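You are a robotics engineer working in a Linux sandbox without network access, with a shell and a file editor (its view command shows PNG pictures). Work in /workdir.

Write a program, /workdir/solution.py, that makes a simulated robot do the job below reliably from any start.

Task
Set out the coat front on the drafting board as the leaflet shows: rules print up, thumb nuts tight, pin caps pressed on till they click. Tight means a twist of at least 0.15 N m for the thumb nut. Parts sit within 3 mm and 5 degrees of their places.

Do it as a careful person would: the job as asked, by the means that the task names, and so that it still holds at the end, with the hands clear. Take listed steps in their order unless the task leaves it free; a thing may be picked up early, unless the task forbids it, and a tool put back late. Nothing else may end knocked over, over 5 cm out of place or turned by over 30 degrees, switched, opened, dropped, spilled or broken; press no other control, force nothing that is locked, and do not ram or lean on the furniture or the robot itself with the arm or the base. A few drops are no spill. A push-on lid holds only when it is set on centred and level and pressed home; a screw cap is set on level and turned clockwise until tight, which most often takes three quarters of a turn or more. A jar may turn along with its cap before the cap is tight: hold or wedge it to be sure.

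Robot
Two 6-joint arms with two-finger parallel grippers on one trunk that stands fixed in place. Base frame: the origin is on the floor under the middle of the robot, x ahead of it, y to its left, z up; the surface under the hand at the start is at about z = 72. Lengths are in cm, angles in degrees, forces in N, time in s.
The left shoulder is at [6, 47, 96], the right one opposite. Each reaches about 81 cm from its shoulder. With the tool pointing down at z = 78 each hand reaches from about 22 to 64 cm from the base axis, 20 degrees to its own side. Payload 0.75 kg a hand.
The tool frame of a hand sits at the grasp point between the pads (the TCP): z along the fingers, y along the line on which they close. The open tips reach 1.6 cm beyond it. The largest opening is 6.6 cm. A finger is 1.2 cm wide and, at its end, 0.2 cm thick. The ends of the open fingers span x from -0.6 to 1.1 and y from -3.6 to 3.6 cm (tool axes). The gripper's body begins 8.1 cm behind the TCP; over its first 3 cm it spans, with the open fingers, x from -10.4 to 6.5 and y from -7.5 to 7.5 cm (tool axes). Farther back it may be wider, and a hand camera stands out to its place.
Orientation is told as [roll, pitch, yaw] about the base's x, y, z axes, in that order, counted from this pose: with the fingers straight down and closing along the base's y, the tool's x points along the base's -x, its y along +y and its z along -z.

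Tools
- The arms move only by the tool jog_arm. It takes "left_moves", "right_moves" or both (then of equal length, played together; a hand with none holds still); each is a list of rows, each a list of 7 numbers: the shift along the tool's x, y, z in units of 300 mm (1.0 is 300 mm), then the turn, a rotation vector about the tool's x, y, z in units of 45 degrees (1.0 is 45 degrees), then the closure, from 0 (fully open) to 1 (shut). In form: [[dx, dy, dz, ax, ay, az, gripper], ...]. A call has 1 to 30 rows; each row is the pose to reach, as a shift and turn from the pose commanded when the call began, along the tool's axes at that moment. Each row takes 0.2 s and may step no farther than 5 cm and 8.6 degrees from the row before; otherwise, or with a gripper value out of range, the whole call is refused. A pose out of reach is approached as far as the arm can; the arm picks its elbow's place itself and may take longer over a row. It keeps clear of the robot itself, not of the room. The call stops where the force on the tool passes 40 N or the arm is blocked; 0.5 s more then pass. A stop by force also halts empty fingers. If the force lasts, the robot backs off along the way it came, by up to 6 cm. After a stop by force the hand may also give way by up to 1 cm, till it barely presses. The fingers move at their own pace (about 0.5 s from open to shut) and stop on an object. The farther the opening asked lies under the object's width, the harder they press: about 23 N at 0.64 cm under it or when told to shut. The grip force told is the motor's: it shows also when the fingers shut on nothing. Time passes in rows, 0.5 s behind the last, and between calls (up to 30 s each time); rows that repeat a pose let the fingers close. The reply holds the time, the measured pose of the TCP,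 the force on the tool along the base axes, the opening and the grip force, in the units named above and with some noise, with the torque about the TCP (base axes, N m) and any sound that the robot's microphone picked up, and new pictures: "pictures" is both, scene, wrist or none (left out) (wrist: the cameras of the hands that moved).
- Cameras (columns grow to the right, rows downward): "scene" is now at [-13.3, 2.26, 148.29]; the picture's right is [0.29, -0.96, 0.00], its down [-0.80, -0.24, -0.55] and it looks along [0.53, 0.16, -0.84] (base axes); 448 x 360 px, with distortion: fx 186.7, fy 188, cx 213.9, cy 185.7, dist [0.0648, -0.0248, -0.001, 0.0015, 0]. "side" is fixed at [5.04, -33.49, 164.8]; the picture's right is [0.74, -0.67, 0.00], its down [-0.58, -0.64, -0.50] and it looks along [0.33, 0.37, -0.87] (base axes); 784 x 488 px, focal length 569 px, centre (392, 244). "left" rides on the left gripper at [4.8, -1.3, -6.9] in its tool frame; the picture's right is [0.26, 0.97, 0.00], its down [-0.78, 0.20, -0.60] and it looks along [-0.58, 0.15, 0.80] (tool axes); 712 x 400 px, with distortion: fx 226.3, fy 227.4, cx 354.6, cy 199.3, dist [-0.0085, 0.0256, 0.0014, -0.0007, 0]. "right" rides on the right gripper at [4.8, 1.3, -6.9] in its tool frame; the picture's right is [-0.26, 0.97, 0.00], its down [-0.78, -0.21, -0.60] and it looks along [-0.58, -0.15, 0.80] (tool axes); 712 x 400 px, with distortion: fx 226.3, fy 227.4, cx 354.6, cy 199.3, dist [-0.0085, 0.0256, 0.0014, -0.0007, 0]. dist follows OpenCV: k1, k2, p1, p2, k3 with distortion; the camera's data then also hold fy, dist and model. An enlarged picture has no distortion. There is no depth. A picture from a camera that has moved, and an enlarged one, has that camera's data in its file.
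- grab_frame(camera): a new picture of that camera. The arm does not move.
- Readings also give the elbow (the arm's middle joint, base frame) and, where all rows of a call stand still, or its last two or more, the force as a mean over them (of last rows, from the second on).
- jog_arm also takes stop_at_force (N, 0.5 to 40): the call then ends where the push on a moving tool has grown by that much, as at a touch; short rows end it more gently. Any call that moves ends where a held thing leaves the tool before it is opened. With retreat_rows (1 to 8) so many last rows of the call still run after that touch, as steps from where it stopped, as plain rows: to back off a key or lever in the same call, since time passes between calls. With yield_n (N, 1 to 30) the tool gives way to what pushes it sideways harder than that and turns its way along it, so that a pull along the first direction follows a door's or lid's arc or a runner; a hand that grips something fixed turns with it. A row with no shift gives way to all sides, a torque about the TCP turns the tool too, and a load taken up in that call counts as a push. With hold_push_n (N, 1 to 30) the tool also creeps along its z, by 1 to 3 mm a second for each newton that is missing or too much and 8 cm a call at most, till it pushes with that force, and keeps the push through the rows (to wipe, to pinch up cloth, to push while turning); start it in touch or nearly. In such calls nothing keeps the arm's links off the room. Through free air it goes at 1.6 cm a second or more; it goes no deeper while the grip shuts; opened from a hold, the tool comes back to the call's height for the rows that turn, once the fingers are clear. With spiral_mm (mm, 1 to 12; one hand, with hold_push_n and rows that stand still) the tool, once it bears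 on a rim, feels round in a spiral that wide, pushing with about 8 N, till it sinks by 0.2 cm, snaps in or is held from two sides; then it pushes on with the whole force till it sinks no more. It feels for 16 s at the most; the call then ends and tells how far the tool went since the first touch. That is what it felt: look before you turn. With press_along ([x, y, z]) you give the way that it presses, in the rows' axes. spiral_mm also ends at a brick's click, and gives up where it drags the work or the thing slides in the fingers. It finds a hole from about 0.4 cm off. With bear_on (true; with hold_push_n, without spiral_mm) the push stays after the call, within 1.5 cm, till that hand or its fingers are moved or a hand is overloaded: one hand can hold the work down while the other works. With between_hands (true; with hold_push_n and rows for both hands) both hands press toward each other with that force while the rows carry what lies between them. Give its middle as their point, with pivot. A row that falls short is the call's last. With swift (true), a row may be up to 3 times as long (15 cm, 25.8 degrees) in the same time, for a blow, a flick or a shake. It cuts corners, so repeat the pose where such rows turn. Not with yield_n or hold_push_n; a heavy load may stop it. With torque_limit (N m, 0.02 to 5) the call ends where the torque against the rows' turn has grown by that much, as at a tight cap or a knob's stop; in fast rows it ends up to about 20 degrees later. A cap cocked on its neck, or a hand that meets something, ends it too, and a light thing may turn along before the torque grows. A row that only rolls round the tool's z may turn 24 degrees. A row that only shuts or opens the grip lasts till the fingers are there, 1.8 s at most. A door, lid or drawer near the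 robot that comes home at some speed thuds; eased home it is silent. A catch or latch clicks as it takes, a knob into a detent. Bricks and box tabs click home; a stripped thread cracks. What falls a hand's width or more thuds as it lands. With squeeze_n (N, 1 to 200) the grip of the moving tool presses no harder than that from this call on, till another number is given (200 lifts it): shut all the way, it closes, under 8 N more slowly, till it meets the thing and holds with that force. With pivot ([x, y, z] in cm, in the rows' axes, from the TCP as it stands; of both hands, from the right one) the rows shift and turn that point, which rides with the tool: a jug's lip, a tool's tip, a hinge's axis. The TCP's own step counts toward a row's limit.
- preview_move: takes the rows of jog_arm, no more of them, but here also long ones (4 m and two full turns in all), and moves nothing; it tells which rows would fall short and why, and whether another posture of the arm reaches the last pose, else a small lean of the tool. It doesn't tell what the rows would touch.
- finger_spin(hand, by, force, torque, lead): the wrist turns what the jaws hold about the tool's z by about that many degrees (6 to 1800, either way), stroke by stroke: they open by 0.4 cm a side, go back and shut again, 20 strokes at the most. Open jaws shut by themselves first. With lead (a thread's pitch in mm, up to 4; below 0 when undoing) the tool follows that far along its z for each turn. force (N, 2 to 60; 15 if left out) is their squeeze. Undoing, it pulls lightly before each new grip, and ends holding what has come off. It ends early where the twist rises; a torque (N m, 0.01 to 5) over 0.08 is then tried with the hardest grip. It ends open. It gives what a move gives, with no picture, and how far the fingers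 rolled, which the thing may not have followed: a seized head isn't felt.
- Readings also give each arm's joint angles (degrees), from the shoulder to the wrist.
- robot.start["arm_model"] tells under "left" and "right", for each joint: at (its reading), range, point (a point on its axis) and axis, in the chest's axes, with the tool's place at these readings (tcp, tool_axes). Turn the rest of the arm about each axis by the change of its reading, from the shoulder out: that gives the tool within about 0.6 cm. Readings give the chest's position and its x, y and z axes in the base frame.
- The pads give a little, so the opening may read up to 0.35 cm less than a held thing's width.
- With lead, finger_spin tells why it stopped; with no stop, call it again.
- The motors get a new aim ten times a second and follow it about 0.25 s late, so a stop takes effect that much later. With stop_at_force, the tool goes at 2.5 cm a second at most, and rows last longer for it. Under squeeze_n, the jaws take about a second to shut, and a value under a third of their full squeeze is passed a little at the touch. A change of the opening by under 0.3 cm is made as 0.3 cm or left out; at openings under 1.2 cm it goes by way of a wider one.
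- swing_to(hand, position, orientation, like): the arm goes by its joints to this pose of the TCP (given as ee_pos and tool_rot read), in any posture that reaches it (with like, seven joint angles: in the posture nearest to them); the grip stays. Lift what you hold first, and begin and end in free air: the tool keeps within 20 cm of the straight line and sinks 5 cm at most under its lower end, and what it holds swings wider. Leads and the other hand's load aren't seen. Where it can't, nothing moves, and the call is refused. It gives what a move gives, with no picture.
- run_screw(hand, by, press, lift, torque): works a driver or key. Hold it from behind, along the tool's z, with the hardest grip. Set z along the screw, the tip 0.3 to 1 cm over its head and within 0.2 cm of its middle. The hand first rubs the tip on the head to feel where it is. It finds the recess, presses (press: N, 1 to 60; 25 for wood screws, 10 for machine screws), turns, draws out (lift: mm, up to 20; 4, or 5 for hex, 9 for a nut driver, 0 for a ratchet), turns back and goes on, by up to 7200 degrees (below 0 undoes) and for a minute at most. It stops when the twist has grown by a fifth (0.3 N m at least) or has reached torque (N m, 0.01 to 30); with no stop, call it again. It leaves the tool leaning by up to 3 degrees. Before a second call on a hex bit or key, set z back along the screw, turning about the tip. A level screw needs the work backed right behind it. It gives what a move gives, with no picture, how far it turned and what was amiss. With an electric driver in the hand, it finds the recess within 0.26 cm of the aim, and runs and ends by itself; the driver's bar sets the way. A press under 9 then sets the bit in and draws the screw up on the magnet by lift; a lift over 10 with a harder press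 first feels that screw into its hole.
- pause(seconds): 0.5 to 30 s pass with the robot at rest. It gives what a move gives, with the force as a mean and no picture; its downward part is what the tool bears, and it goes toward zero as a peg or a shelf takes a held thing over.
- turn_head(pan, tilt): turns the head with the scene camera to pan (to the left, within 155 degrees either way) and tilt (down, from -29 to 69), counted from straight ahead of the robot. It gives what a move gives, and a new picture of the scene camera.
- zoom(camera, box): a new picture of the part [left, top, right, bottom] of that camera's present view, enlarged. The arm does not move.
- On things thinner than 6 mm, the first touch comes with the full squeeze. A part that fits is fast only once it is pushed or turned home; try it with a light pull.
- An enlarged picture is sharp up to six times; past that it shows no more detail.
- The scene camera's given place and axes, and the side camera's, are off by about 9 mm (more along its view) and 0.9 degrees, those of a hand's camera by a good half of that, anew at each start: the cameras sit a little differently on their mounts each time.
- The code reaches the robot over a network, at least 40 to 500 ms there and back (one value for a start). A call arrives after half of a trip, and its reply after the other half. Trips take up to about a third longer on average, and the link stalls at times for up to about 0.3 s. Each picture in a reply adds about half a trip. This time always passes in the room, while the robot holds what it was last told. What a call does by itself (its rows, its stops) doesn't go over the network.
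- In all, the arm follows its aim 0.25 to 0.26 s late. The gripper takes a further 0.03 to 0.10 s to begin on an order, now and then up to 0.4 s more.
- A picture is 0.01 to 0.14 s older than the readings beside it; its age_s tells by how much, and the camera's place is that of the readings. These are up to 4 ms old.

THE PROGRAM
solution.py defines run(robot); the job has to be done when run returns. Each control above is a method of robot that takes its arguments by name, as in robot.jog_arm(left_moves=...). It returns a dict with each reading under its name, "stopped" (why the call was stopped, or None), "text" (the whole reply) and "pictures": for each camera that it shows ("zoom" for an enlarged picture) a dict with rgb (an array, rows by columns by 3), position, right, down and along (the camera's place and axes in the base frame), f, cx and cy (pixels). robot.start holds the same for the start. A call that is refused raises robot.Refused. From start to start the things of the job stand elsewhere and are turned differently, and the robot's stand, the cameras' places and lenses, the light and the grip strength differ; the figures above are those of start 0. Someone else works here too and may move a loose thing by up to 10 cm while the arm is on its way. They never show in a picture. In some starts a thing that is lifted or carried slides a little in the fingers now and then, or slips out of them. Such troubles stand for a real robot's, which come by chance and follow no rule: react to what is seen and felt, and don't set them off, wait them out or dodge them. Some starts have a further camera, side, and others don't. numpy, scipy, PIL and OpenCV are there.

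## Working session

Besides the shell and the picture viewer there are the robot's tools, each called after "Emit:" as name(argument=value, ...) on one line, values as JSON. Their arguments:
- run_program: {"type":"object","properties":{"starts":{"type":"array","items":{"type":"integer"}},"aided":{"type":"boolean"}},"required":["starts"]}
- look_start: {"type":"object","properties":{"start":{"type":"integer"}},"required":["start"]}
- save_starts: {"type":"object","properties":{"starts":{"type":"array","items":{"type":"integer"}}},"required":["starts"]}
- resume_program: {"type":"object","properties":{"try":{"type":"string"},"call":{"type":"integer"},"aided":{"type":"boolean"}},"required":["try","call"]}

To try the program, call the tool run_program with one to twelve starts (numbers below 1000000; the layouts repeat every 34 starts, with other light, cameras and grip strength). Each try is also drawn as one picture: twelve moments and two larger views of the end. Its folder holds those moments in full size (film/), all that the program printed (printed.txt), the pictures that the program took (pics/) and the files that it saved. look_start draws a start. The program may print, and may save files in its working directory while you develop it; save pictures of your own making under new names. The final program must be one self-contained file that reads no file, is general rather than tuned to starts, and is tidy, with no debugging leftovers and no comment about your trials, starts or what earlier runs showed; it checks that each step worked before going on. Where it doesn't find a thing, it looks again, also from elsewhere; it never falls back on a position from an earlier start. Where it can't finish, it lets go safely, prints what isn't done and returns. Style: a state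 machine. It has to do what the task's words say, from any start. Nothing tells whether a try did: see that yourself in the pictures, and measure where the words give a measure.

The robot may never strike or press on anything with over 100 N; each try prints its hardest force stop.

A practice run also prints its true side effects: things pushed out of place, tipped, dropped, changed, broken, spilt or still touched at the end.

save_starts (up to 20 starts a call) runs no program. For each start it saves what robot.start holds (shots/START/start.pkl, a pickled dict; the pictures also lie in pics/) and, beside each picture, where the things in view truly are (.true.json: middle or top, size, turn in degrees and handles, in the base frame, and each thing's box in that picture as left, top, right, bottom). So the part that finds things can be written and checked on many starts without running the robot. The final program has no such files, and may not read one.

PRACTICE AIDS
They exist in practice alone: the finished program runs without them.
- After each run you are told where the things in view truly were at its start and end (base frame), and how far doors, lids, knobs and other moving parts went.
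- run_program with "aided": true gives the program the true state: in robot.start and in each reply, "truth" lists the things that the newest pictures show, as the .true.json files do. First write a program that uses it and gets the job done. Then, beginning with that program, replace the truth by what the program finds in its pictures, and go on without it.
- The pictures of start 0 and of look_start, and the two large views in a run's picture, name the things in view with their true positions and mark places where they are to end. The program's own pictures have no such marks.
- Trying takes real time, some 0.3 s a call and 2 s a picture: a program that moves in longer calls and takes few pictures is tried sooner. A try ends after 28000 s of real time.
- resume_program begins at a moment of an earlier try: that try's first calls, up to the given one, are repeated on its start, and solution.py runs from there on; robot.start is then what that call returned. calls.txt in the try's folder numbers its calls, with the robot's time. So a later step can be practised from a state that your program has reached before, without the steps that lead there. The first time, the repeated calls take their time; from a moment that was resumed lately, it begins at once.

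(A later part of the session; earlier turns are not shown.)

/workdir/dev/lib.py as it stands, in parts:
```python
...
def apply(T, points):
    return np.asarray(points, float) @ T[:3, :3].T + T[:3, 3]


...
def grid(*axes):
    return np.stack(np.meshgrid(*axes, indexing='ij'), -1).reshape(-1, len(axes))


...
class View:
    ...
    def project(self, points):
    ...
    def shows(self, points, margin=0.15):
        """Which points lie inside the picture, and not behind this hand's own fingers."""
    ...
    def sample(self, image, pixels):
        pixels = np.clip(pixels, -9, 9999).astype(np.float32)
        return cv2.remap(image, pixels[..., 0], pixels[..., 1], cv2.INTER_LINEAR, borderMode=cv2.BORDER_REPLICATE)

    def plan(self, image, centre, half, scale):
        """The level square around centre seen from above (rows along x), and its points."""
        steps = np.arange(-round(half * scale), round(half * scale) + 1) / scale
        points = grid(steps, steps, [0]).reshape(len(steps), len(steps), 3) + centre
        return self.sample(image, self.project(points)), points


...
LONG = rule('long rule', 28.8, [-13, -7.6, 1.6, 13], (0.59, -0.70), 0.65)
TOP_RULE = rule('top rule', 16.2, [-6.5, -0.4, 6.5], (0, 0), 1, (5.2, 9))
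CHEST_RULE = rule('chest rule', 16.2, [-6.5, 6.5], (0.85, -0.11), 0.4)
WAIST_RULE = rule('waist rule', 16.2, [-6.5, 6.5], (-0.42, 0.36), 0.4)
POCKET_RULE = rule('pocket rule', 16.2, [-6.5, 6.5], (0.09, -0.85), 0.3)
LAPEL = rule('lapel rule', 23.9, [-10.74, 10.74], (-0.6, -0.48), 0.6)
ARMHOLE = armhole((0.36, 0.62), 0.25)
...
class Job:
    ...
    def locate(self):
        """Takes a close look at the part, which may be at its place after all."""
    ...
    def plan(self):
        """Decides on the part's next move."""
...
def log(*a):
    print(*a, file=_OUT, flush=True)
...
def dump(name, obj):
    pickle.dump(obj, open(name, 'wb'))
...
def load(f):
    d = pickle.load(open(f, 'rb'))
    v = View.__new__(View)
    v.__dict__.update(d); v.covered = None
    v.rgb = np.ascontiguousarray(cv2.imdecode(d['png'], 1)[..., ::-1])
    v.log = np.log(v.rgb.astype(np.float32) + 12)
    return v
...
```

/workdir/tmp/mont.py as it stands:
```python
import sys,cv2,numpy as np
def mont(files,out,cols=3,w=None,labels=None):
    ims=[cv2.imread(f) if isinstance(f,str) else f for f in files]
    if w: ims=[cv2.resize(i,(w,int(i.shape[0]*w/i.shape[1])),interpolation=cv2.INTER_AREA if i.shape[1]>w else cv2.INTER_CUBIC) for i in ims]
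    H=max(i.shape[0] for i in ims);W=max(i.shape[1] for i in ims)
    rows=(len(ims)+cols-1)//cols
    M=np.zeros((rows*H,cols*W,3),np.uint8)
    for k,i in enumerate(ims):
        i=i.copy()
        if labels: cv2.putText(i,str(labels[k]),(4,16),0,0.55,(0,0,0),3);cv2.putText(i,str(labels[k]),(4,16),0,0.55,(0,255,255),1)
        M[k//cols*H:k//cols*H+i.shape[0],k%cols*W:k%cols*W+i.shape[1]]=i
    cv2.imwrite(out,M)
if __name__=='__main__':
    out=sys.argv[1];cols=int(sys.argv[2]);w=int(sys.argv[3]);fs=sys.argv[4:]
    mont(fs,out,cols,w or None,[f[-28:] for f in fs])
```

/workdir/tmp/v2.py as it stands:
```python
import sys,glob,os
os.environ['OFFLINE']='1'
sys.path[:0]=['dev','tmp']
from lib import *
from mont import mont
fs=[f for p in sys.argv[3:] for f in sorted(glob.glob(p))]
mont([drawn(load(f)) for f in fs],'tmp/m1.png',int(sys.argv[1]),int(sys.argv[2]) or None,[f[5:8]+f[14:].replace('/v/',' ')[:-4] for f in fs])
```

View /workdir/tmp/m1.png

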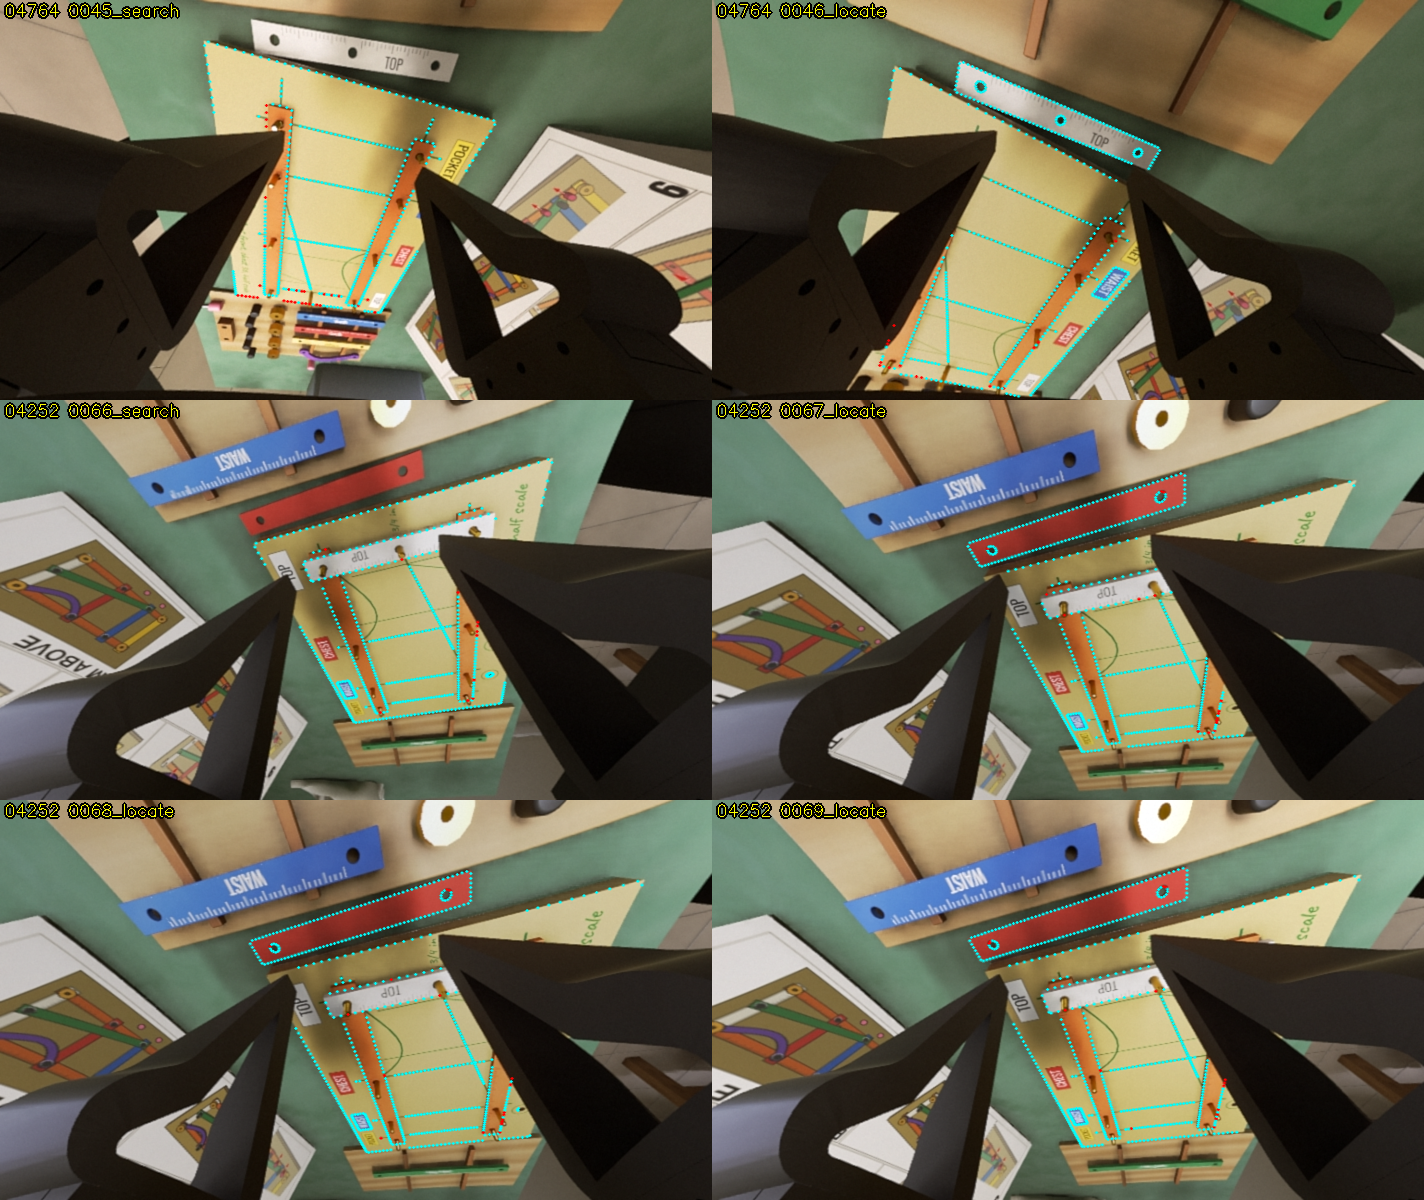

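View /workdir/runs/047_start64/film/11_363s.png

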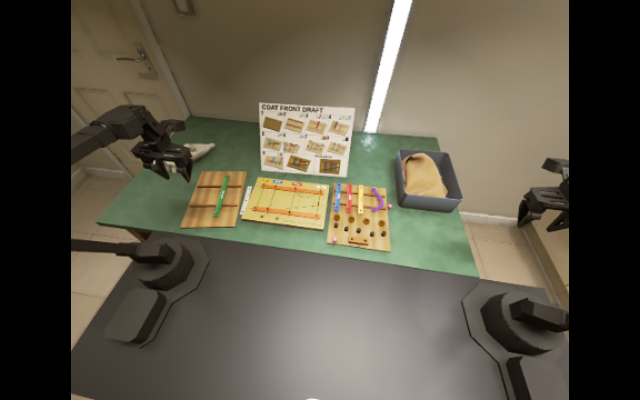

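```bash
cd /workdir; cat > tmp/pr1.py <<'E'
import sys; sys.path[:0]=['tmp']
from picfit import *
S={s.name:s for s in (LONG,TOP_RULE,CHEST_RULE,WAIST_RULE,POCKET_RULE,LAPEL,ARMHOLE)}
out=[]
for f in sorted(glob.glob('runs/0[3-4]*/v/*locate.pkl')):
    d=pickle.load(open(f,'rb'))
    if not d.get('inputs'): continue
    name,T0,prior,reaches,anchor,T,merit=d['inputs'][0]
    if name in S and merit>0.55: out.append((f,name,T,merit))
pickle.dump(out,open('tmp/locs.pkl','wb')); print(len(out),Counter(o[1] for o in out))
rows=[]
rs=np.random.default_rng(1)
for name in S:
    own=[o for o in out if o[1]==name]
    pick=[own[k] for k in rs.choice(len(own),4,False)]+[o for o in own if '042_start52/v/0067' in o[0]]
    for f,_,T,m in pick:
        v=load(f); h=3.2 if name.startswith('arm') else 1.3; y0=-1.4 if h>2 else 0
        P=grid(np.arange(h,-h,-1/20)+y0,np.arange(-15,15,1/20),[.5])[:,[1,0,2]].reshape(-1,600,3)
        rows.append(v.sample(v.rgb,v.project(apply(T,P)))[...,::-1])
n=len(rows); a=np.vstack(rows[:17]); b=np.vstack(rows[17:]); H=max(len(a),len(b))
cv2.imwrite('tmp/m1.png',np.hstack([np.pad(x,((0,H-len(x)),(0,0),(0,0))) for x in (a,b)]))
E
python3 tmp/pr1.py
```

```text
483 Counter({'long rule': 111, 'chest rule': 89, 'armhole template': 71, 'waist rule': 56, 'top rule': 53, 'lapel rule': 52, 'pocket rule': 51})
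```

View /workdir/tmp/m1.png

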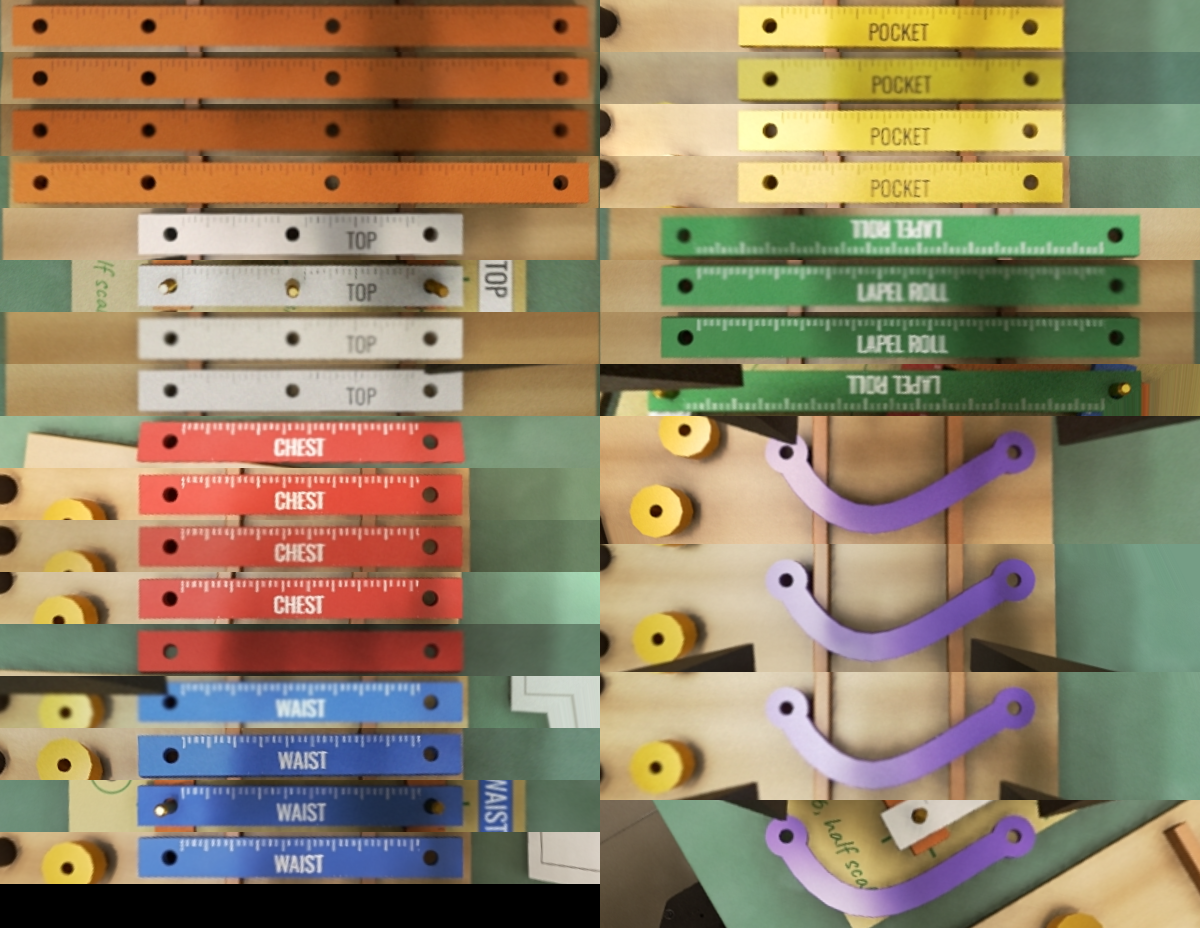

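```bash
cd /workdir; cat > tmp/pr2.py <<'E'
import sys; sys.path[:0]=['tmp']
from picfit import *
S={s.name:s for s in (LONG,TOP_RULE,CHEST_RULE,WAIST_RULE,POCKET_RULE,LAPEL)}
out=[o for o in pickle.load(open('tmp/locs.pkl','rb')) if o[1] in S]
def rows(shape,v,T):
    xs=np.arange(shape.holes[0,0]+0.8,shape.holes[-1,0]-0.8,0.04)
    P=apply(T,grid([-.8,-.7,-.6,.6,.7,.8],xs,[.5])[:,[1,0,2]])
    L=v.sample(v.log.mean(-1),v.project(P).reshape(6,-1,2))
    seen=v.shows(P).reshape(2,3,-1).all(1)
    return xs,L.reshape(2,3,-1).mean(1),seen
R=[]
for f,name,T,m in out:
    R.append((f,name,m)+rows(S[name],load(f),T))
pickle.dump(R,open('tmp/rows.pkl','wb'))
fr=np.arange(0.5,5,0.01)
for name in S:
    A=[]
    for f,n,m,xs,L,seen in R:
        if n!=name: continue
        h=(L-cv2.GaussianBlur(L,(0,1),8))*seen
        a=np.abs(h@np.exp(2j*np.pi*xs[:,None]*fr))/len(xs)
        A.append(a.max(0))
    a=np.median(A,0); k=[i for i in range(1,len(a)-1) if a[i]>a[i-1] and a[i]>=a[i+1]]; k=sorted(k,key=lambda i:-a[i])[:4]
    print(name,[(round(fr[i],2),round(a[i]*1000,1)) for i in k],np.median(a)*1000)
E
python3 tmp/pr2.py
```

```text
long rule [(np.float64(3.14), np.float64(19.3)), (np.float64(3.2), np.float64(5.5)), (np.float64(3.09), np.float64(3.9)), (np.float64(3.0), np.float64(3.4))] 0.8848500466364202
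top rule [(np.float64(3.11), np.float64(16.4)), (np.float64(3.24), np.float64(8.7)), (np.float64(2.05), np.float64(4.6)), (np.float64(2.13), np.float64(4.3))] 2.0510080537687405
chest rule [(np.float64(3.15), np.float64(80.5)), (np.float64(1.75), np.float64(20.5)), (np.float64(3.01), np.float64(18.9)), (np.float64(1.41), np.float64(17.1))] 5.6376164959221855
waist rule [(np.float64(3.14), np.float64(63.8)), (np.float64(3.01), np.float64(15.0)), (np.float64(1.4), np.float64(14.7)), (np.float64(1.75), np.float64(14.1))] 4.55981972338654
pocket rule [(np.float64(3.14), np.float64(20.5)), (np.float64(1.38), np.float64(7.7)), (np.float64(1.43), np.float64(7.5)), (np.float64(1.47), np.float64(7.4))] 2.9098996537589805
lapel rule [(np.float64(3.14), np.float64(45.2)), (np.float64(0.78), np.float64(12.8)), (np.float64(1.57), np.float64(12.5)), (np.float64(1.21), np.float64(11.2))] 3.200936267535738
```

```bash
cd /workdir; cat > tmp/pr3.py <<'E'
import pickle,numpy as np,cv2
R=pickle.load(open('tmp/rows.pkl','rb'))
fr=np.arange(3.05,3.26,0.01)
D={}
for f,n,m,xs,L,seen in R:
    h=np.clip(L-cv2.GaussianBlur(L,(0,1),8),-.15,.15)*seen
    a=(np.abs(h@np.exp(2j*np.pi*xs[:,None]*fr))/(seen.sum(1,keepdims=True)+1)).max(1)*1000
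    D.setdefault(n,[]).append((a.max(),a.min(),seen.mean(),f))
for n,v in D.items():
    v.sort(); A=np.array([x[:3] for x in v])
    print(n,'max pct',np.percentile(A[:,0],[0,5,25,50,100]).round(1),'min pct',np.percentile(A[:,1],[0,50,75,95,100]).round(1))
    for x in v[:5]: print('   %.1f %.1f %.2f %s'%x)
E
python3 tmp/pr3.py
```

```text
long rule max pct [ 8.8 10.4 16.3 21.1 35.7] min pct [0.2 0.6 0.9 1.1 1.6]
   8.8 0.5 1.00 runs/031_start7/v/0096_locate.pkl
   9.4 0.6 1.00 runs/031_start7/v/0090_locate.pkl
   9.6 0.5 1.00 runs/032_start1/v/0146_locate.pkl
   9.9 0.8 1.00 runs/047_start60/v/0034_locate.pkl
   10.1 0.5 1.00 runs/032_start1/v/0154_locate.pkl
top rule max pct [ 4.6  6.7  9.8 16.3 33.5] min pct [0.9 3.2 4.  5.3 7.1]
   4.6 0.9 1.00 runs/047_start60/v/0041_locate.pkl
   6.3 2.9 1.00 runs/031_start11/v/0081_locate.pkl
   6.3 1.5 1.00 runs/032_start21/v/0048_locate.pkl
   6.9 1.2 1.00 runs/032_start1/v/0160_locate.pkl
   6.9 1.8 1.00 runs/042_start50/v/0049_locate.pkl
chest rule max pct [ 0.7 36.1 63.  68.7 83.7] min pct [ 0.5  5.6  7.5  9.4 10.8]
   0.7 0.6 1.00 runs/042_start52/v/0067_locate.pkl
   0.9 0.5 1.00 runs/042_start52/v/0068_locate.pkl
   1.1 0.9 1.00 runs/042_start52/v/0069_locate.pkl
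   28.4 2.5 1.00 runs/032_start1/v/0172_locate.pkl
   33.9 2.5 1.00 runs/031_start7/v/0127_locate.pkl
waist rule max pct [27.9 33.6 44.2 59.9 81.7] min pct [1.3 4.1 5.8 6.4 7.2]
   27.9 2.0 1.00 runs/031_start7/v/0150_locate.pkl
   29.0 1.3 1.00 runs/047_start60/v/0058_locate.pkl
   33.3 1.7 1.00 runs/032_start21/v/0064_locate.pkl
   33.6 2.1 1.00 runs/032_start21/v/0062_locate.pkl
   33.7 2.1 1.00 runs/047_start60/v/0060_locate.pkl
pocket rule max pct [ 8.4  9.1 16.3 20.5 42. ] min pct [0.6 2.7 3.6 5.2 6.3]
   8.4 0.7 1.00 runs/037_start34/v/0100_locate.pkl
   8.5 1.4 1.00 runs/031_start7/v/0144_locate.pkl
   9.0 0.7 1.00 runs/047_start60/v/0072_locate.pkl
   9.2 0.6 1.00 runs/037_start38/v/0191_locate.pkl
   9.6 1.5 1.00 runs/037_start66/v/0083_locate.pkl
lapel rule max pct [ 1.7 18.6 31.1 44.3 69.7] min pct [0.9 2.2 2.6 3.6 5.8]
   1.7 1.6 1.00 runs/032_start1/v/0218_locate.pkl
   2.8 2.6 1.00 runs/032_start27/v/0144_locate.pkl
   18.6 1.5 1.00 runs/031_start7/v/0156_locate.pkl
   18.7 1.8 1.00 runs/047_start60/v/0085_locate.pkl
   21.9 1.0 1.00 runs/032_start11/v/0094_locate.pkl
```

```bash
cd /workdir; python3 tmp/v2.py 2 712 runs/032_start1/v/0218_locate.pkl runs/032_start27/v/0144_locate.pkl runs/047_start60/v/0041_locate.pkl runs/031_start7/v/0096_locate.pkl
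cat > tmp/tr2.py <<'E'
import sys; sys.path[:0]=['tmp']
from picfit import *
from mont import mont
ims=[];names=[]
for run in sorted(glob.glob('runs/04[2-7]_start*'))[:24]:
    fs=sorted(glob.glob(run+'/v/*locate.pkl'))
    if len(fs)<4: continue
    v=load(fs[3]); T=v.inputs[0][5]
    logs,pts=v.plan(cv2.GaussianBlur(v.log,(0,0),1.5),np.r_[T[:2,3],72.8],20,5)
    rg=logs[...,0]-logs[...,1]
    im=np.clip(np.exp(logs)-12,0,255).astype(np.uint8)[...,::-1]
    m=cv2.applyColorMap(np.clip(128+rg*400,0,255).astype(np.uint8),cv2.COLORMAP_JET); m[np.abs(rg)<0.012]=0
    ims.append(np.hstack([im,m]));names.append(run[5:])
mont(ims,'tmp/m2.png',4,None,names)
E
python3 tmp/tr2.py
```

```text
(no output)
```

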